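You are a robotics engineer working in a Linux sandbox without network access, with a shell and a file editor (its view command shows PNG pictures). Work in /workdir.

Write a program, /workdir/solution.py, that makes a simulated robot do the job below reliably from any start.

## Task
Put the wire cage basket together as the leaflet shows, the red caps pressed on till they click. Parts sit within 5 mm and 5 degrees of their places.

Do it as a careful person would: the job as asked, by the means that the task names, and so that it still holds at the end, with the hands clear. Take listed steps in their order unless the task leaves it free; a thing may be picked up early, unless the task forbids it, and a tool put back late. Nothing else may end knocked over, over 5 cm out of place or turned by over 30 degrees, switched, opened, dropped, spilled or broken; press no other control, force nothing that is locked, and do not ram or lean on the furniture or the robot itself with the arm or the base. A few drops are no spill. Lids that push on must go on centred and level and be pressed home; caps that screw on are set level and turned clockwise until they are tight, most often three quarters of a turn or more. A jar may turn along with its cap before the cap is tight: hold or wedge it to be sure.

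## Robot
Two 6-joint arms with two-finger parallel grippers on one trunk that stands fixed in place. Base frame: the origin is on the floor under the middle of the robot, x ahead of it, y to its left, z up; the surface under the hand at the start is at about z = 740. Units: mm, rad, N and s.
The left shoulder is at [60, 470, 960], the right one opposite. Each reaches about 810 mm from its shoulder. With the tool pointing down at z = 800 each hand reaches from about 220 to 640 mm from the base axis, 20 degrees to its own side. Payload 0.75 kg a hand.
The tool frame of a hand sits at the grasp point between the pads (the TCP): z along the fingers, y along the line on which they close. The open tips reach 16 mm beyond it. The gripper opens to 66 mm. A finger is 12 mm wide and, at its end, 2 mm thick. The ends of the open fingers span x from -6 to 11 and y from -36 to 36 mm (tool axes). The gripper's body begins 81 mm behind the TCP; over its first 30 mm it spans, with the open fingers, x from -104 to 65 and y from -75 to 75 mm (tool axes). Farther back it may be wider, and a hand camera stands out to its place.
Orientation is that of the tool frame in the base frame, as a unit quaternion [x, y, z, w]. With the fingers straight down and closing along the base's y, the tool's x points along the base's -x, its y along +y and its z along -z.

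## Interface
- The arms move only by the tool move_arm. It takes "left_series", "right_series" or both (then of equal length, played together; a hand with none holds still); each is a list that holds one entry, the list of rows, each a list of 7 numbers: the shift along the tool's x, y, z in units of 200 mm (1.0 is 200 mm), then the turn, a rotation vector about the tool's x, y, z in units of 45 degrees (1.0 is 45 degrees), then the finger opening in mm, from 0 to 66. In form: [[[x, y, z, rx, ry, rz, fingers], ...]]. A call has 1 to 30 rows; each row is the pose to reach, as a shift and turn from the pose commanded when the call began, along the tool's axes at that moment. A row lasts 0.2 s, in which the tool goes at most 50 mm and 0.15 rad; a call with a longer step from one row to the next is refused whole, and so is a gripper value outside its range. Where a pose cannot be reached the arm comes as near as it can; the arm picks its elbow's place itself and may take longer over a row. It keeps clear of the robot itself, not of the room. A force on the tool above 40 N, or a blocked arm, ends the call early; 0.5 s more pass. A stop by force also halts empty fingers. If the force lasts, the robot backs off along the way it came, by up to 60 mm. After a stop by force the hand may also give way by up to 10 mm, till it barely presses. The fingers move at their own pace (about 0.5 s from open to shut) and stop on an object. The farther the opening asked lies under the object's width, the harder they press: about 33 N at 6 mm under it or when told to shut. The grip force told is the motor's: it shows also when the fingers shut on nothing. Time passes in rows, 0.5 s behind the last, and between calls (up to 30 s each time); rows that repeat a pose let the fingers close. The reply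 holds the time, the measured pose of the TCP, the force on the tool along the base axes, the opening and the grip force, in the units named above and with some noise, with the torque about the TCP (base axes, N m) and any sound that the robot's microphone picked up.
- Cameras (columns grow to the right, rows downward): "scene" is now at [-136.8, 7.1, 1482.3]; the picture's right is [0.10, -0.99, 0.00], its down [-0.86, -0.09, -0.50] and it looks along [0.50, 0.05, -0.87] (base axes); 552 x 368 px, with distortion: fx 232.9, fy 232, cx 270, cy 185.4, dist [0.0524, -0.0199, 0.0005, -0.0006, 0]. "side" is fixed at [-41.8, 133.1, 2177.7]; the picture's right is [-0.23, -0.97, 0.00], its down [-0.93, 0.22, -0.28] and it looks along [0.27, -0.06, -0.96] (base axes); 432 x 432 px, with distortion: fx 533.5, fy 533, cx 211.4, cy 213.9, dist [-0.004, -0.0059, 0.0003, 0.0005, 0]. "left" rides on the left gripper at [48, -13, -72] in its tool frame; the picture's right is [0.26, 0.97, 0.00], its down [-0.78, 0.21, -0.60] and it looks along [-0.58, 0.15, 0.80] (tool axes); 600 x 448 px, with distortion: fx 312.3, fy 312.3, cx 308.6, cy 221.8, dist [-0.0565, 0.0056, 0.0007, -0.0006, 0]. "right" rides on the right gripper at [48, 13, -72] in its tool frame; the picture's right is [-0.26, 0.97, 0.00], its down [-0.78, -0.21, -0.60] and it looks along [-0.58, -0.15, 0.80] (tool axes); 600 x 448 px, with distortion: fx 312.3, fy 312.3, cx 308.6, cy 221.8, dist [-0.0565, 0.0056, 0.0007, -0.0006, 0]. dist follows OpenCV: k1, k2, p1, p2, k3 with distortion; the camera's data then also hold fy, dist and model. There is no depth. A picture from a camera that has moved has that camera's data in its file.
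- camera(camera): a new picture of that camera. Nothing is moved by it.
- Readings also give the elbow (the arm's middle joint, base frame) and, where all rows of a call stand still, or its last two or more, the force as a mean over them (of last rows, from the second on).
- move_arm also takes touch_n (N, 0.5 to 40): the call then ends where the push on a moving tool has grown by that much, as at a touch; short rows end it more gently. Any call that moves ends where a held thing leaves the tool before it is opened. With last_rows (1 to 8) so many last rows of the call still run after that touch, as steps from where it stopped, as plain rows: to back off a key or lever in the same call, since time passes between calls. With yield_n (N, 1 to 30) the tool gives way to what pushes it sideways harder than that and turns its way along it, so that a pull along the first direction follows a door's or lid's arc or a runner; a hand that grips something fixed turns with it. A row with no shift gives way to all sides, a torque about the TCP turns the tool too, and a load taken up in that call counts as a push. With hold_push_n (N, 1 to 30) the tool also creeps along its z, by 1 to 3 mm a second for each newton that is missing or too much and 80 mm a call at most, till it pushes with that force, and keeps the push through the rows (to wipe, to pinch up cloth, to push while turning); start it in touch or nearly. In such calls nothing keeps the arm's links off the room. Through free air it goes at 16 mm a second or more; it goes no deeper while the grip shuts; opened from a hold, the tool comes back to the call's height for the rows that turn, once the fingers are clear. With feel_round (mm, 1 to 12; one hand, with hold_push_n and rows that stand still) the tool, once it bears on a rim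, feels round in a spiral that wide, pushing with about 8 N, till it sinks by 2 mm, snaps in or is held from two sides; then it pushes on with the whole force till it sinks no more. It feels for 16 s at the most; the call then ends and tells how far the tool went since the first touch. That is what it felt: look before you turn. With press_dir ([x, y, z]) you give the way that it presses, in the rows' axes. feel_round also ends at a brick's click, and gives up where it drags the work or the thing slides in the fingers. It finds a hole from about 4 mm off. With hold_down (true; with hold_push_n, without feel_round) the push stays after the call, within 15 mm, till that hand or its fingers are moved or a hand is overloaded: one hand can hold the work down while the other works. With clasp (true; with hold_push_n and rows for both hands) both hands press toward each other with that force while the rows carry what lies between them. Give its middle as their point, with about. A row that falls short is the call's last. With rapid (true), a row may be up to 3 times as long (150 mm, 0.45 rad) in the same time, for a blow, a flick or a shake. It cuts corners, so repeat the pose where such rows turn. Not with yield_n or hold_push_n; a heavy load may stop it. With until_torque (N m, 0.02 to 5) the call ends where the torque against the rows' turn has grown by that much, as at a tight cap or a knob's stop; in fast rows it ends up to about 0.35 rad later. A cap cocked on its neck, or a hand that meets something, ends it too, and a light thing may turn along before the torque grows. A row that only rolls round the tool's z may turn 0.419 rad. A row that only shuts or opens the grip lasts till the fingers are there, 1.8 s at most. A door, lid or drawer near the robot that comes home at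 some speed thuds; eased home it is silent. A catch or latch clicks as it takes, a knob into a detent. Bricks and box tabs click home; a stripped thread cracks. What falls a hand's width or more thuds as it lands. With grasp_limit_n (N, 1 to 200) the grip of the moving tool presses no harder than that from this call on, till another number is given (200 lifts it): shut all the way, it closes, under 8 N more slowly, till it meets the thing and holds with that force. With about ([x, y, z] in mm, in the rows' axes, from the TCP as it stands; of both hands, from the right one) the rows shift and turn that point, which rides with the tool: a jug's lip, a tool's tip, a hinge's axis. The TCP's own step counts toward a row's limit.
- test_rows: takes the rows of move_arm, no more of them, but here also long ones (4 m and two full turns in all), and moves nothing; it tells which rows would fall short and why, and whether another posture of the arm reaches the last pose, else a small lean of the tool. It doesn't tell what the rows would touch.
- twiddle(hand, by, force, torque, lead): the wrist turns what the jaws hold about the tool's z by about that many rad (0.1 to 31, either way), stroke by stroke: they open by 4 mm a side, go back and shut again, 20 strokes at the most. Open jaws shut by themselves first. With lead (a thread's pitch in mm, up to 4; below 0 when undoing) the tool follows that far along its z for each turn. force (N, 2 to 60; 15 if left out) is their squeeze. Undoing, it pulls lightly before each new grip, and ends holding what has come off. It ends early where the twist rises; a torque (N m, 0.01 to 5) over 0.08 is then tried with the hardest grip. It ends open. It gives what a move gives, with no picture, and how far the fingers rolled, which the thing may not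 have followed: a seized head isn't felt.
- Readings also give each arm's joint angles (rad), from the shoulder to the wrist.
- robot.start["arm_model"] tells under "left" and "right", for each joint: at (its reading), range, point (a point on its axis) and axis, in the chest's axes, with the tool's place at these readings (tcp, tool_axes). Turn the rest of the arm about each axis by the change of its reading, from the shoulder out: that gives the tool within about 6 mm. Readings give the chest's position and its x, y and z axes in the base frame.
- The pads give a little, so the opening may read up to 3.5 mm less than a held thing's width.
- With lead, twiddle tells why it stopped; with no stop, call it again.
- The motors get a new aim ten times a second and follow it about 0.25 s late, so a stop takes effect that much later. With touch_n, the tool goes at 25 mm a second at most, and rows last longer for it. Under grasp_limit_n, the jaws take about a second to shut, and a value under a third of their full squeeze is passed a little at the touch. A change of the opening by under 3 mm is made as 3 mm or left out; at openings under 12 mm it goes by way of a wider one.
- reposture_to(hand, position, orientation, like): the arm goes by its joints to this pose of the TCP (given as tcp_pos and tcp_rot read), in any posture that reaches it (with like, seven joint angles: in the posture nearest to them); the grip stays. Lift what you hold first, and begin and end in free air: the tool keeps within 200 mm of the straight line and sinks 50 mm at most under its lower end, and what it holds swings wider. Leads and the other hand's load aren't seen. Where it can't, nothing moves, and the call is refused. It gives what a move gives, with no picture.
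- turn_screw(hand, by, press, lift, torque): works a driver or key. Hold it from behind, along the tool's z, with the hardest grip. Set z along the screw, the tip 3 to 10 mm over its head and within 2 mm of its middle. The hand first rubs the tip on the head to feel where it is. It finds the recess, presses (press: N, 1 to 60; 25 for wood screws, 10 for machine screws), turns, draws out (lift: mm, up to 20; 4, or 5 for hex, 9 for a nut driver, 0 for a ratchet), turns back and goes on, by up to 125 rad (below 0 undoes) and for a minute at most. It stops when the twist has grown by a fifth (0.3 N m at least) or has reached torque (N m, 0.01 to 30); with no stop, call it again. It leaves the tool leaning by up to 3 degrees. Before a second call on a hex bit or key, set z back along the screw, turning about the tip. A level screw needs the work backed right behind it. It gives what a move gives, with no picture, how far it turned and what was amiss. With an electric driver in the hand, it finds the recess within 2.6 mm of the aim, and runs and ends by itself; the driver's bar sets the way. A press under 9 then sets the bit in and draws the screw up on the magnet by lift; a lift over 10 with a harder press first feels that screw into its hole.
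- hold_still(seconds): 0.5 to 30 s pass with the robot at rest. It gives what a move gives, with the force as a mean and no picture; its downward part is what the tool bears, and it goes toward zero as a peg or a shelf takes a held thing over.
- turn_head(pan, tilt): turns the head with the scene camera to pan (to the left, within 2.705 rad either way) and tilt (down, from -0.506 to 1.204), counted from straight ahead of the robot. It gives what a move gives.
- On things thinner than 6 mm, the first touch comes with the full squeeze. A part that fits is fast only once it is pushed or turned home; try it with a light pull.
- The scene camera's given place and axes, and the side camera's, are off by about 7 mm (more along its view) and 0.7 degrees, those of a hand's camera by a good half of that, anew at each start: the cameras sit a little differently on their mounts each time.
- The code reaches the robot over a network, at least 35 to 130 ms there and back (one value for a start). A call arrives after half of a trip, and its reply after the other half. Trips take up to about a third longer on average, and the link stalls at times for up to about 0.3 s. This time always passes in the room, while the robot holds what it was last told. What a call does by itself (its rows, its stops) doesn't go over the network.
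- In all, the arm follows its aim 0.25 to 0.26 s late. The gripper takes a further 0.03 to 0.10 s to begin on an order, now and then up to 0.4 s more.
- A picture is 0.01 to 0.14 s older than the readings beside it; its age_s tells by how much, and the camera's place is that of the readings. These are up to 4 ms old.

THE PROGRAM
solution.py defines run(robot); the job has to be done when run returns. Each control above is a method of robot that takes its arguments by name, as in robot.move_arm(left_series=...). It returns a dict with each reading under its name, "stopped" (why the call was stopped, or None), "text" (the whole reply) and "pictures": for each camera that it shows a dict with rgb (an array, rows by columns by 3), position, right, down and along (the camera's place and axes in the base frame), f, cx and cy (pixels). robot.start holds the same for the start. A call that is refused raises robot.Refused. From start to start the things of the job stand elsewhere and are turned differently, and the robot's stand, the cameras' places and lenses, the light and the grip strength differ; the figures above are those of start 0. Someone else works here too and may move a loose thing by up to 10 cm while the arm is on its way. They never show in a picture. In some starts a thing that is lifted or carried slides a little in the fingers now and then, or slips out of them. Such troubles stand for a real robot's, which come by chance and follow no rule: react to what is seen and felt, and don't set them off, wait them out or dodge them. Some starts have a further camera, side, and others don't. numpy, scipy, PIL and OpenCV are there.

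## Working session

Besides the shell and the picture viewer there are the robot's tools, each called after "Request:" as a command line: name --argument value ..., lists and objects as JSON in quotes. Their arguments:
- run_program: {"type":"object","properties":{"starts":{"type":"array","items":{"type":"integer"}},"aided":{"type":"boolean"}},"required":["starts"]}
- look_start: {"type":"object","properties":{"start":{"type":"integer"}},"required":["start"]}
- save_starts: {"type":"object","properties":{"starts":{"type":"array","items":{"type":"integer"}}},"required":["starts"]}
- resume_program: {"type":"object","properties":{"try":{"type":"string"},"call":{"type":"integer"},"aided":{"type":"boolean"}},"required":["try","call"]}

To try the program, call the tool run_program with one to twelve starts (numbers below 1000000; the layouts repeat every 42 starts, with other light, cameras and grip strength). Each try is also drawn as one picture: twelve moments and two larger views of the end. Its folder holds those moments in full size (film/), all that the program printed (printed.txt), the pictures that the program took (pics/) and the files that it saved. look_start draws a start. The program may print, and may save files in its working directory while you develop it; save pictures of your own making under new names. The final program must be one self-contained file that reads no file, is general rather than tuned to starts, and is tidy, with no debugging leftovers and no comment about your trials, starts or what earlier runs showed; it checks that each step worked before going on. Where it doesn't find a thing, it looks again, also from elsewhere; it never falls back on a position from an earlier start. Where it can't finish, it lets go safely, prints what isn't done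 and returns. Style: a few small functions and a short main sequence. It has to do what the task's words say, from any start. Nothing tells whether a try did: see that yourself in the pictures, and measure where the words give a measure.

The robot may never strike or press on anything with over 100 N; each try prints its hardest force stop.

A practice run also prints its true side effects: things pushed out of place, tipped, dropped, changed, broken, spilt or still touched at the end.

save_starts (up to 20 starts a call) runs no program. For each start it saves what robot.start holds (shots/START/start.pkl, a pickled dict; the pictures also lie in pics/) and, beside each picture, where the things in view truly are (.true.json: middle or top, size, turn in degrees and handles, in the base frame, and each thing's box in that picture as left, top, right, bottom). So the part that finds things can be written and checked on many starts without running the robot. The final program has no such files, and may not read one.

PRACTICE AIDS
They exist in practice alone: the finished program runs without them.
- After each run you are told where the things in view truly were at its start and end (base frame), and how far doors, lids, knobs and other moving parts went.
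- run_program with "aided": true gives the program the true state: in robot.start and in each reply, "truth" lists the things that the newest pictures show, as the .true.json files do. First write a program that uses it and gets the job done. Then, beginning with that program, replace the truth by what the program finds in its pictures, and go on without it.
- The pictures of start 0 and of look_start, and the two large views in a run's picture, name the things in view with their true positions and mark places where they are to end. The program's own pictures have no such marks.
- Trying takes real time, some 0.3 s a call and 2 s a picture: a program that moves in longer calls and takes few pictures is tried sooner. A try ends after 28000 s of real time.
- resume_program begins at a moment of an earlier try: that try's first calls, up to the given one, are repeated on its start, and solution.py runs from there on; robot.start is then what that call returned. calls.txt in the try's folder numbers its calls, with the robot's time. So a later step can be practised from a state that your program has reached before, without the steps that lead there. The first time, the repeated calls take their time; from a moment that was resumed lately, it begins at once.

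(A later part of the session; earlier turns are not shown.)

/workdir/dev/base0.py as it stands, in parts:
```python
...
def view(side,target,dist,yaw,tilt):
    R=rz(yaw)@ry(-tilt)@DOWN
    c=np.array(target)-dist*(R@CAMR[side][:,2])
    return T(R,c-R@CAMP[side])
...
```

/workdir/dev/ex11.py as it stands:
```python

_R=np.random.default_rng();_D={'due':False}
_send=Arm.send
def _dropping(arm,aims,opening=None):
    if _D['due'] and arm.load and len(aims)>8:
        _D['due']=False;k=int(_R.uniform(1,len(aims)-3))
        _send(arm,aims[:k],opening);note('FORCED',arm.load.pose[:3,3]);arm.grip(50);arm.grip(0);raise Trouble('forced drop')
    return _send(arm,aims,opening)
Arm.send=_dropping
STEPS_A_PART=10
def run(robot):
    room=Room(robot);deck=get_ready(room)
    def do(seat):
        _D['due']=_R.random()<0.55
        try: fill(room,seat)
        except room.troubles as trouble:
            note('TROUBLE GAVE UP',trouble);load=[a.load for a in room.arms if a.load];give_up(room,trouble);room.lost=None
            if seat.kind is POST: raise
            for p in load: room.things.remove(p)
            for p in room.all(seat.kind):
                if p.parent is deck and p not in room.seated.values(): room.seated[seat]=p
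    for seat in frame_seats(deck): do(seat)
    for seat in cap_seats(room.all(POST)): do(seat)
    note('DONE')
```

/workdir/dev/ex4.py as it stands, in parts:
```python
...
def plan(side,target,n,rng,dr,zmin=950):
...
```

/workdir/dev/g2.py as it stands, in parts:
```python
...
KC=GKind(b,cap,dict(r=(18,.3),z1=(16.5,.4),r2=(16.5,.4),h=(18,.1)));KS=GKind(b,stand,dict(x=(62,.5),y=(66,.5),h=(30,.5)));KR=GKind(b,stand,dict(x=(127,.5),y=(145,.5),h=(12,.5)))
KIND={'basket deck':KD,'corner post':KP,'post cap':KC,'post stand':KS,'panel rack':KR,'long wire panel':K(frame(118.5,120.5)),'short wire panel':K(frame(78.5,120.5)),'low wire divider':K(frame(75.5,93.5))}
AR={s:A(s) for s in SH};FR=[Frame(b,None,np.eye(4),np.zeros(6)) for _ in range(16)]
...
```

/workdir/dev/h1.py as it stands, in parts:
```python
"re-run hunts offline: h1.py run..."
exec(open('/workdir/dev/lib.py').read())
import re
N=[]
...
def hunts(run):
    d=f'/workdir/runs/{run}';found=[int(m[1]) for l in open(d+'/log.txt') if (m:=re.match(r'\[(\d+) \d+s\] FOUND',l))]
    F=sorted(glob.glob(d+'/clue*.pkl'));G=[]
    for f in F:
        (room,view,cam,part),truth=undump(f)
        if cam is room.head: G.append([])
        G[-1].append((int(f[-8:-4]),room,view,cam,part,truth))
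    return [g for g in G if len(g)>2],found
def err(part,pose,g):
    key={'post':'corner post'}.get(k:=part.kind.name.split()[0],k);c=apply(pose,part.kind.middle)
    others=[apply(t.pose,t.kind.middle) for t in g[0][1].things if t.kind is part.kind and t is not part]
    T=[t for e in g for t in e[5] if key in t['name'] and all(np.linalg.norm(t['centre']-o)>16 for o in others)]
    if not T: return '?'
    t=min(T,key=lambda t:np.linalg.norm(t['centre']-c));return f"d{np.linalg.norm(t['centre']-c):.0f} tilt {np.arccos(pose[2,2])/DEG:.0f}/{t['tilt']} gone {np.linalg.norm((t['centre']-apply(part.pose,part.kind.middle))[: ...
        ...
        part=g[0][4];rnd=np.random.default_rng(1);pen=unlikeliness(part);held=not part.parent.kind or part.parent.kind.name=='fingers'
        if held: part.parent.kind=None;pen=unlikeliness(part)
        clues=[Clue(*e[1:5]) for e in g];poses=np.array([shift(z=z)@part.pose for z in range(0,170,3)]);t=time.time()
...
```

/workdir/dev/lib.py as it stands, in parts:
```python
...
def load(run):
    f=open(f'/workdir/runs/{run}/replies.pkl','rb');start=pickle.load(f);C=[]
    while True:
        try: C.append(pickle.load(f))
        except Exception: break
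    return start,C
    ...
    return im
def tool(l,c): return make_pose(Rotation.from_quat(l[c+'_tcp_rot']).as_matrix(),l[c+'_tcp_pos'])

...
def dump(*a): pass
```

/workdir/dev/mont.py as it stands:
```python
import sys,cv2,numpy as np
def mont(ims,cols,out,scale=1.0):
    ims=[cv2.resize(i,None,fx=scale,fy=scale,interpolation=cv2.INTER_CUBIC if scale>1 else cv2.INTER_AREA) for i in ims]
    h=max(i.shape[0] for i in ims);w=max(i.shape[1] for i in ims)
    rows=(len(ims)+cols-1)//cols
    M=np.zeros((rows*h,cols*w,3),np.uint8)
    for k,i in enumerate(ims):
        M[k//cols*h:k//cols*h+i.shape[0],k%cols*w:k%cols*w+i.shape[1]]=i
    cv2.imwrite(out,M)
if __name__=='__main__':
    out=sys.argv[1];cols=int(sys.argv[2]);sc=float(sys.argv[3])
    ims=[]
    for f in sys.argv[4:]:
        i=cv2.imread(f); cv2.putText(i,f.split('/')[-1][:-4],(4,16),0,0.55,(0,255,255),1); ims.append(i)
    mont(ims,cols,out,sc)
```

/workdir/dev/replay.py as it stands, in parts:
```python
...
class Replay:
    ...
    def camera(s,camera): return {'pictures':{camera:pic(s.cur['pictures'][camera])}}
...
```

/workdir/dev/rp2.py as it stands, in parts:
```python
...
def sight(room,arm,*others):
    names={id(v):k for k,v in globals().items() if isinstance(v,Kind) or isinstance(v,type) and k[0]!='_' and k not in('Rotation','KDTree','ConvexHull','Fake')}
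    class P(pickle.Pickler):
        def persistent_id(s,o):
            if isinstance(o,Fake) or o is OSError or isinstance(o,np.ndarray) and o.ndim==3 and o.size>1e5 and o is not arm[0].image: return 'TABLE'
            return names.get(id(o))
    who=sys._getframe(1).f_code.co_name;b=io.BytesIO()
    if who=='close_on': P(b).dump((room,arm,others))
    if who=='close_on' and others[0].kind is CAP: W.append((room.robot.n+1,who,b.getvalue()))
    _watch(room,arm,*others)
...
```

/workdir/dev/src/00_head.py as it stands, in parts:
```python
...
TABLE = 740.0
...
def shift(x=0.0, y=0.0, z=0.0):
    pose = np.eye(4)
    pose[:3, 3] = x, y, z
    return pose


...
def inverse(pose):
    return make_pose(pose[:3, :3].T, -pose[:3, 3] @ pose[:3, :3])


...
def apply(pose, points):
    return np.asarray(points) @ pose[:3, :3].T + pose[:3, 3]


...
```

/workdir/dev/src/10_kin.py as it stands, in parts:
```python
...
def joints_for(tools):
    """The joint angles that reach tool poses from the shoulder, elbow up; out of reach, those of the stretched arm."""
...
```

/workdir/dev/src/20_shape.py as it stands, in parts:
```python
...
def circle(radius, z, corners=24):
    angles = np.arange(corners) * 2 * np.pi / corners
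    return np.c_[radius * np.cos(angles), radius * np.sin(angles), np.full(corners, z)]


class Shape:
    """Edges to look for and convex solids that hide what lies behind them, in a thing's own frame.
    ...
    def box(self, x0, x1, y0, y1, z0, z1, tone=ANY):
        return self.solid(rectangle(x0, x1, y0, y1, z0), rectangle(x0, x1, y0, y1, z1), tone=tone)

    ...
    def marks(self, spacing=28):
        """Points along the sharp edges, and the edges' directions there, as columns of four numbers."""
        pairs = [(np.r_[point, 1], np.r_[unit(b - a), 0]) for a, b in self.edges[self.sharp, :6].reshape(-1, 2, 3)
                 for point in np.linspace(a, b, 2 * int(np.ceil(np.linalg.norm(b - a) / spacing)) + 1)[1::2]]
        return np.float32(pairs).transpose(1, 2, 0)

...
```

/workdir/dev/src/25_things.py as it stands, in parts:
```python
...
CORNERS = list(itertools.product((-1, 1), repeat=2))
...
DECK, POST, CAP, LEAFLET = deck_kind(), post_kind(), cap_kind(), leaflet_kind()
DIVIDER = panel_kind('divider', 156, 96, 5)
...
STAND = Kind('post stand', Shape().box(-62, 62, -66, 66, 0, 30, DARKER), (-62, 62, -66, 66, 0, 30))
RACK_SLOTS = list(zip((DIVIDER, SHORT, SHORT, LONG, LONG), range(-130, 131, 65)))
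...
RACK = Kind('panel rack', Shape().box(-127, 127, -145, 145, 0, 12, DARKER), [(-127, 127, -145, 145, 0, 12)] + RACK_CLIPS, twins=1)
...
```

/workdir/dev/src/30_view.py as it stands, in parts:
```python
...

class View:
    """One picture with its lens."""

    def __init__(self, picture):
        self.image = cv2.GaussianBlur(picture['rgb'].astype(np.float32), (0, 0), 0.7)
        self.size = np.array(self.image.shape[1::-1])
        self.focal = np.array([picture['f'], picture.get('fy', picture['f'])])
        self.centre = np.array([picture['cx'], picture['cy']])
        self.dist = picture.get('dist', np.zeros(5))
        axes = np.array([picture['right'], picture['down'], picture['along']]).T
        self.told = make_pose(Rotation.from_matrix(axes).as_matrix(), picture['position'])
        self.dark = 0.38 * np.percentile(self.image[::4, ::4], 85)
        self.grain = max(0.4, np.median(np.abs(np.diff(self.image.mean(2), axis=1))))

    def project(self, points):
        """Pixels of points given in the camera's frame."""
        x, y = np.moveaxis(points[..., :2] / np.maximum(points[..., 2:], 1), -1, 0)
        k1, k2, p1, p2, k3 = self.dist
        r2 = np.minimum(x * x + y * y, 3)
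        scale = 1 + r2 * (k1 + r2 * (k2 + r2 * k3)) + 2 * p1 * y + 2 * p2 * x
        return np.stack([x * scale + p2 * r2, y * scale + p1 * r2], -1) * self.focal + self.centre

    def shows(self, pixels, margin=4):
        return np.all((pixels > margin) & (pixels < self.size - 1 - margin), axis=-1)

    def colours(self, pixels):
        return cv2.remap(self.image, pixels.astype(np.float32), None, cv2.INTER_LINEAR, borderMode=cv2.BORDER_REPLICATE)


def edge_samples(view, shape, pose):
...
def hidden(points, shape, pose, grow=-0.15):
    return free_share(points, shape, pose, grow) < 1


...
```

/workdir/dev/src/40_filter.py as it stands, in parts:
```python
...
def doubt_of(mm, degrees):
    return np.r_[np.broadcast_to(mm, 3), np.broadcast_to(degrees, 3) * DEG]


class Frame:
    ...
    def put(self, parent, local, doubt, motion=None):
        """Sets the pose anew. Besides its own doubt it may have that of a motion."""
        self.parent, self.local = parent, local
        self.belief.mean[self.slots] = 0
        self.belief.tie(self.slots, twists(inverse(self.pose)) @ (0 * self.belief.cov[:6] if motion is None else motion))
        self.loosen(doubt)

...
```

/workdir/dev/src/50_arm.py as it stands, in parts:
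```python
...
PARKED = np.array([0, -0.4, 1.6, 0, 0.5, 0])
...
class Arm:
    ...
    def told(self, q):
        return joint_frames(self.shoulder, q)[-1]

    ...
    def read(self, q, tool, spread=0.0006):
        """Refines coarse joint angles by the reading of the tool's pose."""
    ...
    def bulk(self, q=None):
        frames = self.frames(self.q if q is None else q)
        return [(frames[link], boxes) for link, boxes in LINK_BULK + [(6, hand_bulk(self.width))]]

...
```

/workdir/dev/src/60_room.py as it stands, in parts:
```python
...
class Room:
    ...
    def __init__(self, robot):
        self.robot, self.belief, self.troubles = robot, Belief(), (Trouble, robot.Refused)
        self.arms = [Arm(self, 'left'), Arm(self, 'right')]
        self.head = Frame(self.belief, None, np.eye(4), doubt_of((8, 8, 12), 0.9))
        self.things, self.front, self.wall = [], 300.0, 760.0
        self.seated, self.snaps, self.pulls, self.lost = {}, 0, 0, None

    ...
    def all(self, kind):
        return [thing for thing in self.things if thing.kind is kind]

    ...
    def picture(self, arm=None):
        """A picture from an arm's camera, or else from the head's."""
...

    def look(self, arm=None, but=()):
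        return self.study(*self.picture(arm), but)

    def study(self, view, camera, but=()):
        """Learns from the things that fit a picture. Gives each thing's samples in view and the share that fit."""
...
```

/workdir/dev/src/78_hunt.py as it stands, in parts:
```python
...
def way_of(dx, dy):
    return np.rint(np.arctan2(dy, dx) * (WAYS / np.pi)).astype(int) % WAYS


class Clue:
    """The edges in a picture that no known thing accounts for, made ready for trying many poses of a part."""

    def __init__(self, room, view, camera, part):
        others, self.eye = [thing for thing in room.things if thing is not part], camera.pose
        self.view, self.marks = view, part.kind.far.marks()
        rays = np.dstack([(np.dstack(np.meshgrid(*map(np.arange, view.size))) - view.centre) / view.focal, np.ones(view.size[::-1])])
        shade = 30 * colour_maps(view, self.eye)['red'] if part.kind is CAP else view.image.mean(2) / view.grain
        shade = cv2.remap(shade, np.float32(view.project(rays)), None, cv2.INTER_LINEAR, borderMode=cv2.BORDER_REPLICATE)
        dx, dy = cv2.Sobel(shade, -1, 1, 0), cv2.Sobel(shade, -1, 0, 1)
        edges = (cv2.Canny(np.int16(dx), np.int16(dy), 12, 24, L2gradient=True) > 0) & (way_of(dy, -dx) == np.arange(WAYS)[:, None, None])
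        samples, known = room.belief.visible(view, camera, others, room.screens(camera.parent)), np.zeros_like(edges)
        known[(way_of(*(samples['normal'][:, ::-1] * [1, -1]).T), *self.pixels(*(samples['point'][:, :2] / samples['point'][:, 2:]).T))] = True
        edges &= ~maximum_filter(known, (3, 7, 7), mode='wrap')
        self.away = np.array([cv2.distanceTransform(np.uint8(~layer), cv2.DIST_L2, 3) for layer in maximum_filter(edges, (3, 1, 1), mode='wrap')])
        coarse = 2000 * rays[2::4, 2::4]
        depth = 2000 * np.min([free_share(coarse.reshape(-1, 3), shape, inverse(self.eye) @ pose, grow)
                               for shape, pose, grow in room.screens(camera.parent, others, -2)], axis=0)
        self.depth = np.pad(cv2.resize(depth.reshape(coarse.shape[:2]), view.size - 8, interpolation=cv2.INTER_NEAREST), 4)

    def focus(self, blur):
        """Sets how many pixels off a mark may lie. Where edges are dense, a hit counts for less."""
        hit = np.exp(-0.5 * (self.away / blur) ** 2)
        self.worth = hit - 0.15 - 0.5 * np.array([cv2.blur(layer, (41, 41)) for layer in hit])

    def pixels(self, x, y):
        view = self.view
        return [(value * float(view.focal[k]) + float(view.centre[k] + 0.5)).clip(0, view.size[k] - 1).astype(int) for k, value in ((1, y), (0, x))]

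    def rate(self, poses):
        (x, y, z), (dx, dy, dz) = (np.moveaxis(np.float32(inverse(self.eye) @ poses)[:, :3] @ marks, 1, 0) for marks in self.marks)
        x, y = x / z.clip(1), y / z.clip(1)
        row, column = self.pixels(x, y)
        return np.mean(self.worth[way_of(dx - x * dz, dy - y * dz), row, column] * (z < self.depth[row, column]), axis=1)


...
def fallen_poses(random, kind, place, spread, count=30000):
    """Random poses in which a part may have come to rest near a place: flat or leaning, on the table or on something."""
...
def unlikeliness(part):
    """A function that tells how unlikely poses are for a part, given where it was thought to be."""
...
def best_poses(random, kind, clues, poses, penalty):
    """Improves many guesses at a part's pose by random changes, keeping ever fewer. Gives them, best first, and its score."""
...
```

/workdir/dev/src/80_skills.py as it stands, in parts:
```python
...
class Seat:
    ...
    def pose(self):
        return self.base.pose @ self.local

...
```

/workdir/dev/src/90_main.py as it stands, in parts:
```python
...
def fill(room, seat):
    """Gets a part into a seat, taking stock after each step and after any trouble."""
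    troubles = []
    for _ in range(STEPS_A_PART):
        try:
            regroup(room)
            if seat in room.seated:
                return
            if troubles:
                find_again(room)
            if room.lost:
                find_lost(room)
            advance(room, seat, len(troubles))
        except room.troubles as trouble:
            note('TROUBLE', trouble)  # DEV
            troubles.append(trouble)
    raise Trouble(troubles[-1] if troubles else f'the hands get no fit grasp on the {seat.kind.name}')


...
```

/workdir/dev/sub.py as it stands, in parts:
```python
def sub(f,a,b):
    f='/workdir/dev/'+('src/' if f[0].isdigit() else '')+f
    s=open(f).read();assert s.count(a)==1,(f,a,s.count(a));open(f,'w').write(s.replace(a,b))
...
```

View /tmp/m.png

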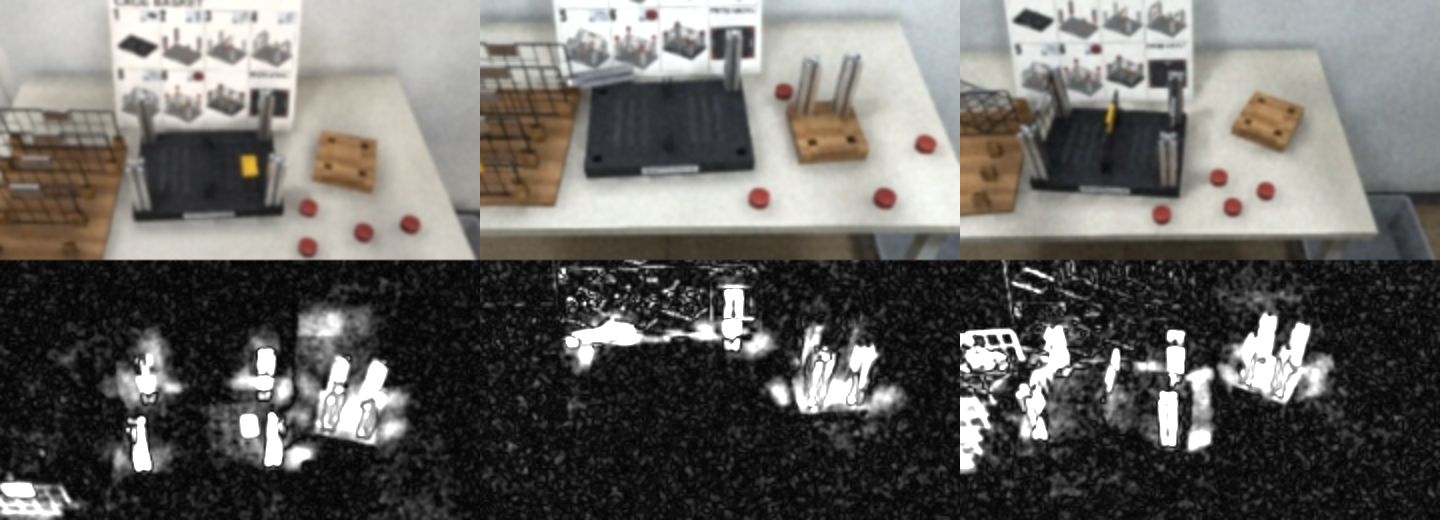

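```bash
cd /workdir/dev; export OMP_NUM_THREADS=1 OPENBLAS_NUM_THREADS=1
(python3 rp.py old/src024 025_start160; mv eps/025_start160.pkl /tmp/) & timeout 570 python3 h1.py 018_start24 018_start5 018_start6 019_start13 019_start19 019_start33 020_start10 021_start102 021_start11 021_start38 022_start101 023_start140 023_start148 018_start1 018_start29 2>&1 | cut -c1-150; wait
```

```text
start24 110 post  d5 tilt 89/90 gone 11 [23.5 22.5] [24, 26, 44, 11, 26, 29, 21]
start5 58 post  d6 tilt 0/0 gone 5 [23.8 23.1] [35, 19, 26, 13, 25, 30, 15]
start5 137 post  d223 tilt 74/90 gone 119 [8.3 6.3] [19, 32, 16, 14, 12, 15, 5]
start6 57 post  d6 tilt 89/90 gone 95 [14.4 12.3] [13, 21, 31, 29, 0]
start13 392 long  held d13 tilt 49/49 gone 63 [24.1 23.8] [5, 37, 31]
start19 391 long   d81 tilt 44/90 gone 41 [22.4 18.4] [21, 18, 19, 12, 31, 39, 36]
start33 212 divid  d8 tilt 3/3 gone 10 [35.7 34.8] [34, 34, 38, 27, 34, 45, 35]
start33 400 long  held d6 tilt 29/27 gone 25 [17.9 17.4] [1, 47, 36, 0, 4]
start33 417 long  held d202 tilt 33/64 gone 72 [9.9 7.3] [27, 2, 27, -2, 0]
start33 435 long   d906 tilt 70/90 gone 291 [14.8  8.8] [14, 46, 10, 50, -1, 1, 5]
start33 456 long   d857 tilt 27/90 gone 303 [16.1 15.6] [55, 3, 9, -2, 9, 31, 10]
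start33 477 long   d955 tilt 61/90 gone 404 [11.5  9. ] [4, 59, 6, 11, -15]
start10 318 short held d1 tilt 17/17 gone 1 [36.2 34.9] [23, 43, 36, 40, 36]
start102 211 divid held d7 tilt 3/2 gone 4 [29.3 28.8] [11, 38, 37, 32, 28]
start11 202 divid  d4 tilt 0/1 gone 13 [28.9 28.1] [39, 43, 17, 32, 27, 25, 17]
start38 89 post  d4 tilt 1/0 gone 5 [20.6 19.7] [9, 19, 16, 20, 29, 28, 22]
start101 359 long  held d9 tilt 18/18 gone 6 [42.7 41.6] [28, 39, 44, 50, 50]
start101 375 long  held d5 tilt 13/13 gone 5 [41.3 40.2] [25, 43, 47, 44, 45]
start140 106 post  d79 tilt 58/109 gone 70 [13.9 12.4] [23, 10, 41, 6, 8, 22, 13]
start148 357 long   d11 tilt 93/94 gone 44 [26.6 25.9] [20, 34, 48, 10, 45, 23]
start1 143 post  d4 tilt 89/90 gone 89 [20.7 20. ] [15, 23, 39, 12, 25, 34, 27]
start1 273 divid  d1 tilt 82/83 gone 79 [32.2 31.3] [38, 11, 43, 24, 47, 52, 36]
start1 311 divid held d4 tilt 44/43 gone 40 [35.5 34.7] [24, 46, 38, 33, 37]
start1 379 short  d4 tilt 24/26 gone 20 [30.4 29.6] [20, 32, 38, 29, 30, 38, 27]
start1 438 short held d4 tilt 39/39 gone 23 [36.2 35.2] [27, 39, 39, 38, 38]
start1 472 short held d38 tilt 94/2 gone 22 [14.3 14.1] [24, 34, 14, 0, 0]
start1 490 short held d381 tilt 43/55 gone 12 [5.3 4.1] [35, 3, 7, -10, 0]
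start1 612 long   d3 tilt 2/1 gone 8 [33.8 33.2] [32, 31, 25, 27, 26, 51, 43]
start1 732 cap  d6 tilt 5/0 gone 26 [32.8 32. ] [41, 14, 52, 38, 27, 34, 27]
start1 776 cap  d6 tilt 2/0 gone 4 [36.4 35.5] [51, 17, 46, 29, 33, 60, 14]
start29 165 post  d4 tilt 90/90 gone 97 [17.3 15.8] [40, 19, 26, 1, 18, 25, 23]
start29 301 short  d2 tilt 69/68 gone 24 [25.2 24.6] [26, 43, 28, 26, 18, 24, 22]
start29 338 short held d3 tilt 99/99 gone 37 [24.3 23.8] [37, 46, 49, 0, -9]
start29 354 short held d412 tilt 63/50 gone 185 [10.  8.] [36, 4, 12, 0, 1]
start29 433 long   d5 tilt 1/0 gone 5 [29.7 28.9] [27, 21, 38, 20, 31, 41, 27]
start29 517 long   d4 tilt 32/34 gone 61 [29.9 29.2] [24, 28, 42, 21, 49, 45, 9]
start29 681 cap  d3 tilt 1/0 gone 4 [42.  41.3] [57, 23, 50, 37, 37, 63, 24]
start29 722 cap  d5 tilt 17/97 gone 25 [20.7 20.1] [28, 21, 44, 11, 22, 4, 17]
025_start160 whole 567
```

```bash
cd /workdir/dev; export OMP_NUM_THREADS=1 OPENBLAS_NUM_THREADS=1; cat > /tmp/c.py <<'E'
exec(open('/workdir/dev/lib.py').read())
import io,json
class U(pickle.Unpickler):
    def persistent_load(s,k): return globals()[k]
names={id(v):k for k,v in list(globals().items()) if isinstance(v,Kind) or isinstance(v,type) and k[0]!='_' and k not in('Rotation','KDTree','ConvexHull')}
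class P(pickle.Pickler):
    def persistent_id(s,o): return names.get(id(o))
for w in pickle.load(open('/tmp/025_start160.pkl','rb')):
    if w[1]=='inspect':
        room,arm,_=U(io.BytesIO(w[2])).load()
        if arm.load.kind is DIVIDER: break
part,deck=arm.load,room.all(DECK)[0];arm.load=None
part.put(deck,inverse(deck.pose)@shift(z=TABLE-part.pose[2,3])@part.pose,doubt_of(0,0));room.lost=part
d='/workdir/runs/024_start160'
open(d+'/log.txt','w').write('[279 1s] FOUND\n[291 1s] FOUND\n')
for f in '271_scene 273_left 275_left 278_right 282_left 284_left 287_right'.split():
    p=json.load(open(f'{d}/pics/{f}.json'));p['rgb']=cv2.imread(f'{d}/pics/{f}.png')[...,::-1];view=View(p)
    for a in room.arms: a.q=PARKED;a.width=66
    a={'left':room.arms[0],'right':room.arms[1]}.get(f[4:])
    if a: T=view.told@inverse(a.camera.local);a.read(joints_for(shift(*-a.shoulder)@T),T);cam=a.camera
    else: cam=room.head
    r=room.study(view,cam,[part]);print(f,[(int(n),int(100*s)) for n,s in r.values() if n>15])
    P(open(f'{d}/clue0{f[:3]}.pkl','wb')).dump(((room,view,cam,part),[dict(name='low wire divider',centre=np.array([452.,-27,775]),tilt=90)]))
E
python3 /tmp/c.py; cat > h2.py <<'E'
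"re-run hunts offline: h2.py patch seeds [run:call ...]"
__name__='x';exec(open('/workdir/dev/h1.py').read())
HARD='018_start5:137 019_start19:391 023_start140:106 024_start160:271'.split()
REST='018_start24:110 018_start5:58 018_start6:57 019_start33:212 021_start11:202 021_start38:89 023_start148:357 018_start1:143 018_start1:273 018_start1:379 018_start1:612 018_start1:732 018_start29:165 018_start29:301 018_start29:433 018_start29:517 018_start29:681 018_start29:722'.split()
def case(c):
    run,k=c.split(':');G,found=hunts(run);g=[g for g in G if g[0][0]==int(k)][0]
    first=min([n for n in found if n>=g[0][0]]+[9999])
    S=[cv2.GaussianBlur(np.float32(cv2.imread(f)[...,::-1]),(0,0),.7) for f in sorted(glob.glob(f'/workdir/runs/{run}/pics/*_scene.png'))]
    i=int(np.argmin([abs(s-g[0][2].image).mean() for s in S]));before=S[max(i-2,5)]
    for e in g:
        if not hasattr(e[1],'before'): e[1].before=before
    return g,sum(e[0]<=first for e in g)
def draw(clues,pose,name):
    F=[]
    for c in clues:
        v=c.view;im=np.ascontiguousarray((255*(v.image[...,::-1]/255).clip(0)**.6).astype('u1'));y,x=np.nonzero(c.away.min(0)==0)
        p=v.project(np.c_[(np.c_[x,y]-v.centre)/v.focal,np.ones(len(x))]).round().astype(int).clip(0,v.size-1);im[p[:,1],p[:,0]]=(0,255,255)
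        P=v.project((inverse(c.eye)@pose@c.marks[0])[:3].T)
        for p in P: cv2.circle(im,tuple(p.astype(int)),2,(0,0,255),-1)
        F.append(cv2.resize(im if len(F) else im[90:260,150:390],(400,300),interpolation=cv2.INTER_AREA))
    F+=[F[0]*0]*(8-len(F));cv2.imwrite(name,np.r_[np.concatenate(F[:4],1),np.concatenate(F[4:],1)])
if len(sys.argv)>2:
  exec(open(sys.argv[1]).read() if os.path.exists(sys.argv[1]) else sys.argv[1])
  for c in sum([globals().get(a,[a]) for a in sys.argv[3:]],[]):
    g,n=case(c);part=g[0][4];clues=[Clue(*e[1:5]) for e in g];out=[]
    for seed in range(int(sys.argv[2])):
        rnd=np.random.default_rng(seed);pen=unlikeliness(*(g[0][1],part)[-unlikeliness.__code__.co_argcount:]);poses=np.array([shift(z=z)@part.pose for z in range(0,170,3)]);pose=part.pose
        for cl,spread in((clues[:n],250),(clues,100)):
            poses,score=best_poses(rnd,part.kind,cl,np.r_[poses,fallen_poses(rnd,part.kind,apply(pose,part.kind.middle),spread)],pen);pose=poses[0]
            out.append(err(part,pose,g).split(' gone')[0].replace(' tilt ',' '))
        out.append(f's{score*100:.0f} |')
    draw(clues,pose,f'/tmp/h_{c[9:]}.png');print(c[9:],part.kind.name[:5],*out,N[-1][2],flush=True)
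E
python3 h2.py pass 2 HARD
```

```text
271_scene [(62, 71), (30, 95), (24, 77), (60, 88)]
273_left [(159, 78), (18, 83), (15, 80), (71, 85), (41, 85), (59, 69), (47, 78), (135, 86), (17, 74), (35, 59), (117, 72), (69, 53)]
275_left [(209, 87), (48, 92), (111, 84), (49, 91), (46, 45), (47, 82), (77, 89), (145, 84)]
278_right [(189, 70), (18, 76), (94, 86), (156, 79), (135, 77), (40, 59), (26, 73)]
282_left [(107, 82), (37, 96), (95, 82), (52, 84), (45, 75)]
284_left [(87, 77), (84, 88), (179, 87), (96, 82), (50, 86), (79, 84)]
287_right [(99, 96), (52, 84), (111, 87), (15, 91), (18, 65), (38, 83), (96, 80), (102, 75)]
5:137 post d203 44/90 d248 46/90 s11 | d7 88/90 d223 74/90 s8 | [19, 32, 16, 14, 12, 15, 5]
19:391 long  d29 87/90 d66 45/90 s22 | d33 87/90 d81 44/90 s22 | [21, 18, 19, 12, 31, 39, 36]
140:106 post d140 72/109 d128 91/109 s14 | d58 57/109 d79 58/109 s14 | [23, 10, 41, 6, 8, 22, 13]
160:271 divid d164 17/90 d4 89/90 s15 | d170 73/90 d3 88/90 s15 | [3, 25, 28, 18, 37, 17, 0]
```

View /tmp/h_160:271.png

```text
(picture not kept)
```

View /tmp/h_140:106.png

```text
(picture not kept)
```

```bash
cd /workdir/dev; export OMP_NUM_THREADS=1 OPENBLAS_NUM_THREADS=1; cat > /tmp/p1.py <<'E'
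_init=Clue.__init__
def init(s,room,view,camera,part):
    _init(s,room,view,camera,part);s.changed=0
    if camera is room.head:
        rays = np.dstack([(np.dstack(np.meshgrid(*map(np.arange, view.size))) - view.centre) / view.focal, np.ones(view.size[::-1])])
        d=np.log((view.image+10)/(room.before+10));d=np.linalg.norm(d,axis=2)
        d=cv2.remap(d,np.float32(view.project(rays)),None,cv2.INTER_LINEAR)
        s.changed=((d-.08)/.15).clip(0,1)
Clue.__init__=init
def focus(s,blur):
    hit = np.exp(-0.5 * (s.away / blur) ** 2)
    s.worth = hit - BASE - DENS * np.array([cv2.blur(layer, (WIN, WIN)) for layer in hit])
    if np.ndim(s.changed): s.worth=s.worth+W*cv2.GaussianBlur(s.changed,(0,0),blur/2.5)
Clue.focus=focus
E
t(){ echo "$1"; python3 h2.py "$1;exec(open('/tmp/p1.py').read())" 3 HARD; }
(t "BASE,DENS,WIN,W=.15,.5,41,.7"; t "BASE,DENS,WIN,W=.05,.85,61,.7") > /tmp/a.txt & (t "BASE,DENS,WIN,W=.05,.85,61,0"; t "BASE,DENS,WIN,W=.05,.8,31,.7")> /tmp/b.txt; wait; cat /tmp/a.txt /tmp/b.txt
```

```text
BASE,DENS,WIN,W=.15,.5,41,.7
5:137 post d7 87/90 d3 89/90 s16 | d12 92/90 d5 89/90 s16 | d11 91/90 d5 90/90 s16 | [86, 10, 24, 31, -6, 0, 2]
19:391 long  d43 49/90 d7 90/90 s30 | d44 85/90 d7 90/90 s30 | d37 82/90 d85 45/90 s31 | [74, 20, 17, 15, 25, 50, 38]
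140:106 post d4 109/109 d3 110/109 s22 | d4 109/109 d3 109/109 s22 | d4 110/109 d3 108/109 s22 | [83, 2, 27, 16, 20, 15, 22]
160:271 divid d163 19/90 d146 21/90 s25 | d160 17/90 d151 21/90 s25 | d148 19/90 d146 21/90 s25 | [89, 44, 11, 11, 21, 9, 4]
BASE,DENS,WIN,W=.05,.85,61,.7
5:137 post d7 87/90 d4 90/90 s20 | d7 88/90 d4 90/90 s20 | d12 90/90 d3 89/90 s20 | [89, 19, 27, 41, -2, 0, 1]
19:391 long  d44 49/90 d7 90/90 s30 | d27 85/90 d7 89/90 s30 | d44 49/90 d7 90/90 s30 | [72, 27, 28, 25, 24, 25, 27]
140:106 post d4 108/109 d3 108/109 s24 | d3 108/109 d3 108/109 s24 | d4 110/109 d3 108/109 s24 | [82, 10, 28, 19, 20, 16, 27]
160:271 divid d157 24/90 d146 21/90 s27 | d161 11/90 d161 51/90 s26 | d162 8/90 d146 21/90 s27 | [88, 49, 14, 14, 24, 7, 5]
BASE,DENS,WIN,W=.05,.85,61,0
5:137 post d4 89/90 d4 90/90 s11 | d9 86/90 d6 90/90 s11 | d12 91/90 d4 90/90 s11 | [31, 18, 27, 36, -2, 0, 4]
19:391 long  d41 89/90 d73 45/90 s20 | d29 86/90 d78 43/90 s21 | d49 72/90 d7 89/90 s19 | [3, 30, 27, 22, 24, 24, 27]
140:106 post d141 70/109 d142 59/109 s16 | d58 57/109 d82 61/109 s15 | d140 71/109 d129 91/109 s16 | [29, 15, 28, 21, 26, 22, 15]
160:271 divid d4 89/90 d4 89/90 s18 | d171 73/90 d4 88/90 s19 | d115 17/90 d3 88/90 s18 | [9, 27, 33, 24, 40, 18, 0]
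BASE,DENS,WIN,W=.05,.8,31,.7
5:137 post d12 92/90 d12 90/90 s18 | d7 88/90 d4 90/90 s18 | d7 88/90 d6 88/90 s17 | [95, 7, 24, 34, -2, 0, 0]
19:391 long  d33 83/90 d71 45/90 s29 | d35 83/90 d86 45/90 s29 | d35 83/90 d72 45/90 s29 | [95, 15, 15, 8, 18, 35, 34]
140:106 post d3 109/109 d3 108/109 s24 | d3 109/109 d2 109/109 s23 | d3 110/109 d3 109/109 s24 | [86, 6, 29, 20, 24, 14, 20]
160:271 divid d148 19/90 d146 21/90 s25 | d165 67/90 d161 51/90 s23 | d115 17/90 d157 15/90 s24 | [89, 37, 14, 3, 23, 8, 5]
```

```bash
cd /workdir/dev; export OMP_NUM_THREADS=1 OPENBLAS_NUM_THREADS=1; cat sub.py; PYTHONPATH=. python3 - <<'E'
s=open('src/78_hunt.py').read()
def rep(a,b):
    global s
    assert s.count(a)==1,a
    s=s.replace(a,b)
rep("""        shade = cv2.remap(shade, np.float32(view.project(rays)), None, cv2.INTER_LINEAR, borderMode=cv2.BORDER_REPLICATE)
""","""        change = np.linalg.norm(np.log((view.image + 10) / (room.before + 10)), axis=2) if camera is room.head else 0 * shade
        shade, self.changed = (sample(layer, view.project(rays)) for layer in (shade, (change / 0.15 - 0.5).clip(0, 1)))
""")
rep('''Where edges are dense, a hit counts for less."""''','''A hit counts for less where edges are dense,
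        and for more where the head's picture has changed since the part was fetched."""''')
rep("""        self.worth = hit - 0.15 - 0.5 * np.array([cv2.blur(layer, (41, 41)) for layer in hit])
""","""        self.worth = hit - 0.05 - 0.85 * np.array([cv2.blur(layer, (61, 61)) for layer in hit])
        self.worth += 0.6 * cv2.GaussianBlur(self.changed, (0, 0), blur / 2.5)
""")
open('src/78_hunt.py','w').write(s)
s=open('src/30_view.py').read()
rep("""
    def colours(self, pixels):
        return cv2.remap(self.image, pixels.astype(np.float32), None, cv2.INTER_LINEAR, borderMode=cv2.BORDER_REPLICATE)
""","""
    def colours(self, pixels):
        return sample(self.image, pixels)
""")
rep("class View:","""def sample(image, pixels):
    return cv2.remap(image, np.float32(pixels), None, cv2.INTER_LINEAR, borderMode=cv2.BORDER_REPLICATE)


class View:""")
open('src/30_view.py','w').write(s)
s=open('h2.py').read()
rep("    for e in g:\n","""    if '160' in run:
        b=g[0][2].image.copy();b[178:205,262:289]=before[178:205,262:289];b[210:245,140:205]=before[210:245,140:205];before=b
    for e in g:\n""")
open('h2.py','w').write(s)
E
python3 h2.py pass 2 024_start160:271 018_start24:110 018_start5:58 018_start6:57 019_start33:212 021_start11:202 021_start38:89 023_start148:357 018_start1:143 019_start33:435 > /tmp/a.txt & python3 h2.py pass 2 018_start1:273 018_start1:379 018_start1:612 018_start1:732 018_start29:165 018_start29:301 018_start29:433 018_start29:517 018_start29:681 018_start29:722 > /tmp/b.txt; wait; cat /tmp/a.txt /tmp/b.txt
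```

```text
def sub(f,a,b):
    f='/workdir/dev/'+('src/' if f[0].isdigit() else '')+f
    s=open(f).read();assert s.count(a)==1,(f,a,s.count(a));open(f,'w').write(s.replace(a,b))
def swap(f,a,z,b):
    "replace from a up to (not including) z; z=None: to the end"
    f='/workdir/dev/'+('src/' if f[0].isdigit() else '')+f
    s=open(f).read();i=s.index(a);j=s.index(z,i+1) if z else len(s);open(f,'w').write(s[:i]+b+s[j:])
160:271 divid d3 90/90 d3 88/90 s24 | d3 89/90 d3 89/90 s24 | [50, 27, 33, 21, 38, 21, 0]
24:110 post d6 87/90 d6 88/90 s32 | d6 87/90 d6 88/90 s32 | [86, 30, 41, 18, 29, 25, 12]
5:58 post d6 3/0 d7 2/0 s34 | d6 3/0 d7 2/0 s34 | [88, 23, 30, 14, 30, 34, 16]
6:57 post d93 46/90 d92 46/90 s25 | d92 46/90 d94 46/90 s25 | [101, 9, 9, 11, 0]
33:212 divid d5 3/3 d8 4/3 s47 | d6 2/3 d8 3/3 s47 | [97, 34, 43, 31, 36, 49, 36]
11:202 divid d4 3/1 d4 0/1 s33 | d5 3/1 d4 0/1 s33 | [59, 43, 21, 36, 25, 25, 20]
38:89 post d11 1/0 d5 1/0 s31 | d11 1/0 d5 0/0 s31 | [66, 23, 23, 22, 28, 31, 23]
148:357 long  d11 94/94 d11 93/94 s35 | d11 93/94 d11 93/94 s35 | [64, 35, 47, 12, 46, 24]
1:143 post d4 88/90 d4 89/90 s29 | d6 88/90 d4 89/90 s29 | [68, 24, 37, 16, 22, 34, 32]
33:435 long  d946 88/90 d865 11/90 s16 | d913 92/90 d923 86/90 s16 | [29, 33, 5, 60, 3, 4, 4]
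1:273 divid d1 82/83 d1 81/83 s43 | d1 81/83 d1 80/83 s43 | [97, 14, 45, 26, 48, 55, 39]
1:379 short d5 23/26 d4 24/26 s39 | d4 24/26 d4 25/26 s39 | [65, 32, 39, 29, 36, 40, 31]
1:612 long  d4 3/1 d2 2/1 s41 | d4 2/1 d2 2/1 s41 | [71, 28, 29, 33, 29, 52, 42]
1:732 cap d6 9/0 d6 6/0 s50 | d6 8/0 d6 5/0 s50 | [108, 23, 63, 46, 38, 43, 30]
29:165 post d20 92/90 d4 91/90 s26 | d19 91/90 d5 90/90 s26 | [93, 23, 27, 3, 19, 25, 25]
29:301 short d2 69/68 d2 69/68 s34 | d2 69/68 d2 69/68 s34 | [69, 43, 31, 34, 18, 26, 29]
29:433 long  d3 1/0 d5 1/0 s34 | d4 1/0 d5 1/0 s34 | [55, 19, 35, 21, 31, 42, 30]
29:517 long  d249 46/34 d4 34/34 s37 | d2 34/34 d4 33/34 s37 | [67, 30, 39, 23, 48, 46, 13]
29:681 cap d4 7/0 d3 2/0 s59 | d3 6/0 d3 2/0 s59 | [117, 32, 59, 47, 46, 74, 35]
29:722 cap d4 82/97 d3 81/97 s37 | d4 81/97 d4 82/97 s37 | [104, 33, 37, 23, 32, 27, 19]
```

```bash
cd /workdir/dev; export OMP_NUM_THREADS=1 OPENBLAS_NUM_THREADS=1; PYTHONPATH=. python3 - <<'E'
from sub import *
sub('78_hunt.py',"""        change = np.linalg.norm(np.log((view.image + 10) / (room.before + 10)), axis=2) if camera is room.head else 0 * shade
        shade, self.changed = (sample(layer, view.project(rays)) for layer in (shade, (change / 0.15 - 0.5).clip(0, 1)))
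""","""        shade = sample(shade, view.project(rays))
        self.changed = changes(room, view, rays, part) if camera is room.head and part.parent.kind else 0 * shade
""")
sub('78_hunt.py','''class Clue:''','''def changes(room, view, rays, part):
    """How much the head's picture has changed since a part was fetched, but for the place that it came from."""
    image, places = room.before
    change = sample(np.linalg.norm(np.log((view.image + 10) / (image + 10)), axis=2), view.project(rays))
    if part in places:
        block, place = Shape().box(*part.kind.bulk[0].ravel()), inverse(room.head.pose) @ places[part]
        change.flat[hidden(2000 * rays.reshape(-1, 3), block, place, 8)] = 0
    return (change / 0.15 - 0.5).clip(0, 1)


class Clue:''')
sub('78_hunt.py',"""A hit counts for less where edges are dense,
        and for more where the head's picture has changed since the part was fetched.""","A hit counts for less among dense edges, for more on a change.")
sub('60_room.py',"self.seated, self.snaps, self.pulls, self.lost = {}, 0, 0, None","self.seated, self.snaps, self.pulls, self.lost, self.before = {}, 0, 0, None, None")
sub('60_room.py',"""    def look(self""",'''    def remember(self):
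        """Keeps a picture from the head and the things' places, to tell later what has changed."""
        self.before = self.picture()[0].image, {thing: thing.pose for thing in self.things}

    def look(self''')
sub('90_main.py',"""    troubles = []
""","""    troubles = []
    room.remember()
""")
sub('h2.py',"        if not hasattr(e[1],'before'): e[1].before=before","""        r,p=e[1],e[4]
        if hasattr(r,'before'): continue
        H=[r.all(STAND)[0].pose@shift(36*a,40*b,8) for a,b in CORNERS] if p.kind is POST else [r.all(RACK)[0].pose@shift(0,y,12) for k,y in RACK_SLOTS if k is p.kind]
        H=[h for h in H if all(np.linalg.norm((h-t.pose)[:3,3])>15 for t in r.all(p.kind) if t is not p)]
        r.before=before,{p:h for h in H[:1]}""")
sub('h1.py',"        if held: part","        if not held and not hasattr(g[0][1],'before'): continue\n        if held:\n            for e in g: e[4].parent.kind=None\n        if held: part")
E
python3 h2.py pass 2 018_start6:57 018_start5:58 021_start11:202 021_start38:89 018_start29:433 HARD > /tmp/a.txt & python3 h1.py 019_start13 019_start33 020_start10 021_start102 022_start101 018_start1 018_start29 > /tmp/b.txt; wait; cat /tmp/a.txt /tmp/b.txt
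```

```text
6:57 post d106 50/90 d62 54/90 s24 | d64 54/90 d64 54/90 s24 | [98, 19, 16, 3, 0]
5:58 post d5 5/0 d7 2/0 s34 | d6 3/0 d6 1/0 s34 | [88, 22, 27, 16, 29, 30, 23]
11:202 divid d4 3/1 d4 1/1 s30 | d5 3/1 d4 1/1 s30 | [41, 42, 23, 35, 23, 26, 21]
38:89 post d12 2/0 d5 1/0 s31 | d11 1/0 d4 1/0 s31 | [62, 27, 23, 18, 32, 29, 24]
29:433 long  d46 45/0 d5 2/0 s30 | d6 3/0 d5 1/0 s30 | [28, 19, 35, 23, 28, 43, 30]
5:137 post d7 88/90 d4 90/90 s18 | d3 88/90 d4 90/90 s19 | [80, 15, 29, 42, -2, 0, 0]
19:391 long  d44 86/90 d7 89/90 s28 | d43 86/90 d7 89/90 s28 | [63, 30, 27, 23, 25, 25, 25]
140:106 post d3 110/109 d3 108/109 s23 | d4 111/109 d3 108/109 s23 | [74, 7, 33, 20, 20, 14, 22]
160:271 divid d3 90/90 d3 88/90 s24 | d3 88/90 d4 89/90 s24 | [40, 29, 35, 30, 40, 17, 0]
start13 392 long  held d13 tilt 49/49 gone 63 [23.5 22.9] [6, 35, 30]
start33 400 long  held d7 tilt 29/27 gone 25 [17.6 17.2] [2, 48, 34, 0, 3]
start33 417 long  held d204 tilt 34/64 gone 72 [13.7 12.6] [24, 9, 28, -1, 11]
start10 318 short held d2 tilt 17/17 gone 1 [37.2 36.5] [19, 47, 35, 48, 35]
start102 211 divid held d7 tilt 3/2 gone 4 [30.2 29.6] [11, 37, 39, 34, 28]
start101 359 long  held d8 tilt 18/18 gone 6 [42.  41.5] [26, 39, 44, 50, 49]
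start101 375 long  held d4 tilt 12/13 gone 5 [40.8 39.7] [26, 44, 47, 41, 43]
start1 311 divid held d4 tilt 45/43 gone 40 [36.5 35.8] [26, 45, 38, 36, 37]
start1 438 short held d5 tilt 39/39 gone 23 [37.2 36.8] [29, 42, 44, 35, 35]
start1 472 short held d35 tilt 94/2 gone 22 [14.1 13.6] [27, 23, 20, 0, 0]
start1 490 short held d370 tilt 79/55 gone 12 [9.8 9.5] [60, 0, 0, -5, -2]
start29 338 short held d4 tilt 99/99 gone 36 [25.7 25.1] [34, 48, 50, 0, -3]
start29 354 short held d413 tilt 63/50 gone 185 [10.7  9.7] [34, 5, 12, 0, 5]
```

View /tmp/h_6:57.png

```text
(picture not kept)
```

```bash
cd /workdir/dev; export OMP_NUM_THREADS=1 OPENBLAS_NUM_THREADS=1; PYTHONPATH=. python3 - <<'E'
from sub import *
sub('78_hunt.py',"""        row, column = self.pixels(x, y)
        return np.mean(self.worth[way_of(dx - x * dz, dy - y * dz), row, column] * (z < self.depth[row, column]), axis=1)
""","""        (row, column), dx, dy = self.pixels(x, y), dx - x * dz, dy - y * dz
        shown = np.sqrt(dx * dx + dy * dy).clip(0, 1) * (z < self.depth[row, column])
        return np.mean(self.worth[way_of(dx, dy), row, column] * shown, axis=1)
""")
E
python3 h2.py pass 2 018_start6:57 018_start5:58 021_start11:202 021_start38:89 018_start29:433 HARD 019_start33:435 > /tmp/a.txt & (python3 h2.py pass 1 018_start24:110 019_start33:212 023_start148:357 018_start1:143 018_start1:273 018_start1:379 018_start1:612 018_start1:732 018_start29:165 018_start29:301 018_start29:517 018_start29:722;python3 h1.py 019_start13 019_start33 021_start102 018_start29 )> /tmp/b.txt; wait; cat /tmp/a.txt /tmp/b.txt | sed 's/\[[-0-9, ]*\]$//'
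```

```text
6:57 post d6 90/90 d6 89/90 s15 | d6 89/90 d8 89/90 s15 | 
5:58 post d8 2/0 d7 2/0 s28 | d8 2/0 d8 2/0 s28 | 
11:202 divid d4 2/1 d4 1/1 s23 | d4 3/1 d4 0/1 s23 | 
38:89 post d10 1/0 d6 1/0 s24 | d9 1/0 d5 1/0 s24 | 
29:433 long  d47 46/0 d6 2/0 s22 | d6 1/0 d6 2/0 s22 | 
5:137 post d8 86/90 d4 88/90 s14 | d7 88/90 d11 87/90 s14 | 
19:391 long  d38 67/90 d25 62/90 s18 | d58 62/90 d29 61/90 s18 | 
140:106 post d5 110/109 d4 108/109 s18 | d3 109/109 d3 108/109 s19 | 
160:271 divid d4 88/90 d3 88/90 s19 | d3 88/90 d4 87/90 s19 | 
33:435 long  d906 71/90 d907 70/90 s17 | d882 64/90 d861 53/90 s12 | 
24:110 post d7 87/90 d6 88/90 s27 | 
33:212 divid d6 5/3 d8 3/3 s38 | 
148:357 long  d9 92/94 d11 93/94 s21 | 
1:143 post d4 89/90 d4 90/90 s25 | 
1:273 divid d4 83/83 d1 80/83 s39 | 
1:379 short d5 22/26 d3 25/26 s30 | 
1:612 long  d3 2/1 d3 2/1 s30 | 
1:732 cap d6 8/0 d6 4/0 s44 | 
29:165 post d13 87/90 d6 90/90 s22 | 
29:301 short d2 68/68 d3 67/68 s28 | 
29:517 long  d249 46/34 d2 35/34 s27 | 
29:722 cap d5 22/97 d5 17/97 s29 | 
start13 392 long  held d5 tilt 49/49 gone 63 [16.4 15.9] 
start33 400 long  held d13 tilt 26/27 gone 25 [11.8 11.4] 
start33 417 long  held d197 tilt 25/64 gone 72 [8.2 7.4] 
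start102 211 divid held d7 tilt 3/2 gone 4 [24.2 23.6] 
start29 338 short held d5 tilt 99/99 gone 36 [22.3 22. ] 
start29 354 short held d425 tilt 49/50 gone 185 [5.4 4.3] 
```

```bash
cd /workdir/dev; export OMP_NUM_THREADS=1 OPENBLAS_NUM_THREADS=1; PYTHONPATH=. python3 - <<'E'
from sub import *
sub('78_hunt.py',"""        shown = np.sqrt(dx * dx + dy * dy).clip(0, 1) * (z < self.depth[row, column])
        return np.mean(self.worth[way_of(dx, dy), row, column] * shown, axis=1)
""","""        worth = self.worth[way_of(dx, dy), row, column] + self.bonus[row, column] * np.sqrt(dx * dx + dy * dy).clip(0, 1)
        return np.mean(worth * (z < self.depth[row, column]), axis=1)
""")
sub('78_hunt.py',"self.worth += 0.6 *","self.bonus = 0.7 *")
E
python3 h2.py pass 2 018_start6:57 018_start5:58 021_start11:202 021_start38:89 018_start29:433 HARD 019_start33:435 > /tmp/a.txt & (python3 h2.py pass 1 018_start24:110 019_start33:212 023_start148:357 018_start1:143 018_start1:273 018_start1:379 018_start1:612 018_start1:732 018_start29:165 018_start29:301 018_start29:517 018_start29:722 )> /tmp/b.txt; wait; cat /tmp/a.txt /tmp/b.txt | sed 's/\[[-0-9, ]*\]$//'
```

```text
6:57 post d8 90/90 d12 89/90 s19 | d12 89/90 d12 89/90 s19 | 
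5:58 post d6 5/0 d7 2/0 s33 | d6 3/0 d7 2/0 s34 | 
11:202 divid d5 3/1 d4 1/1 s30 | d4 3/1 d4 1/1 s30 | 
38:89 post d11 1/0 d4 0/0 s30 | d11 1/0 d5 0/0 s30 | 
29:433 long  d46 45/0 d5 1/0 s30 | d5 1/0 d5 1/0 s30 | 
5:137 post d3 89/90 d4 90/90 s18 | d11 91/90 d4 90/90 s18 | 
19:391 long  d41 70/90 d7 89/90 s26 | d48 70/90 d106 43/90 s26 | 
140:106 post d2 109/109 d3 108/109 s22 | d7 106/109 d7 106/109 s20 | 
160:271 divid d4 90/90 d3 88/90 s24 | d3 90/90 d3 88/90 s24 | 
33:435 long  d926 89/90 d924 86/90 s17 | d937 85/90 d930 86/90 s17 | 
24:110 post d6 87/90 d6 89/90 s32 | 
33:212 divid d5 3/3 d8 4/3 s46 | 
148:357 long  d11 94/94 d11 93/94 s28 | 
1:143 post d6 88/90 d4 89/90 s30 | 
1:273 divid d2 82/83 d2 81/83 s44 | 
1:379 short d5 22/26 d4 24/26 s37 | 
1:612 long  d3 3/1 d2 2/1 s39 | 
1:732 cap d6 9/0 d6 6/0 s51 | 
29:165 post d13 87/90 d4 90/90 s26 | 
29:301 short d4 69/68 d3 69/68 s34 | 
29:517 long  d253 46/34 d34 32/34 s28 | 
29:722 cap d4 25/97 d5 21/97 s34 | 
```

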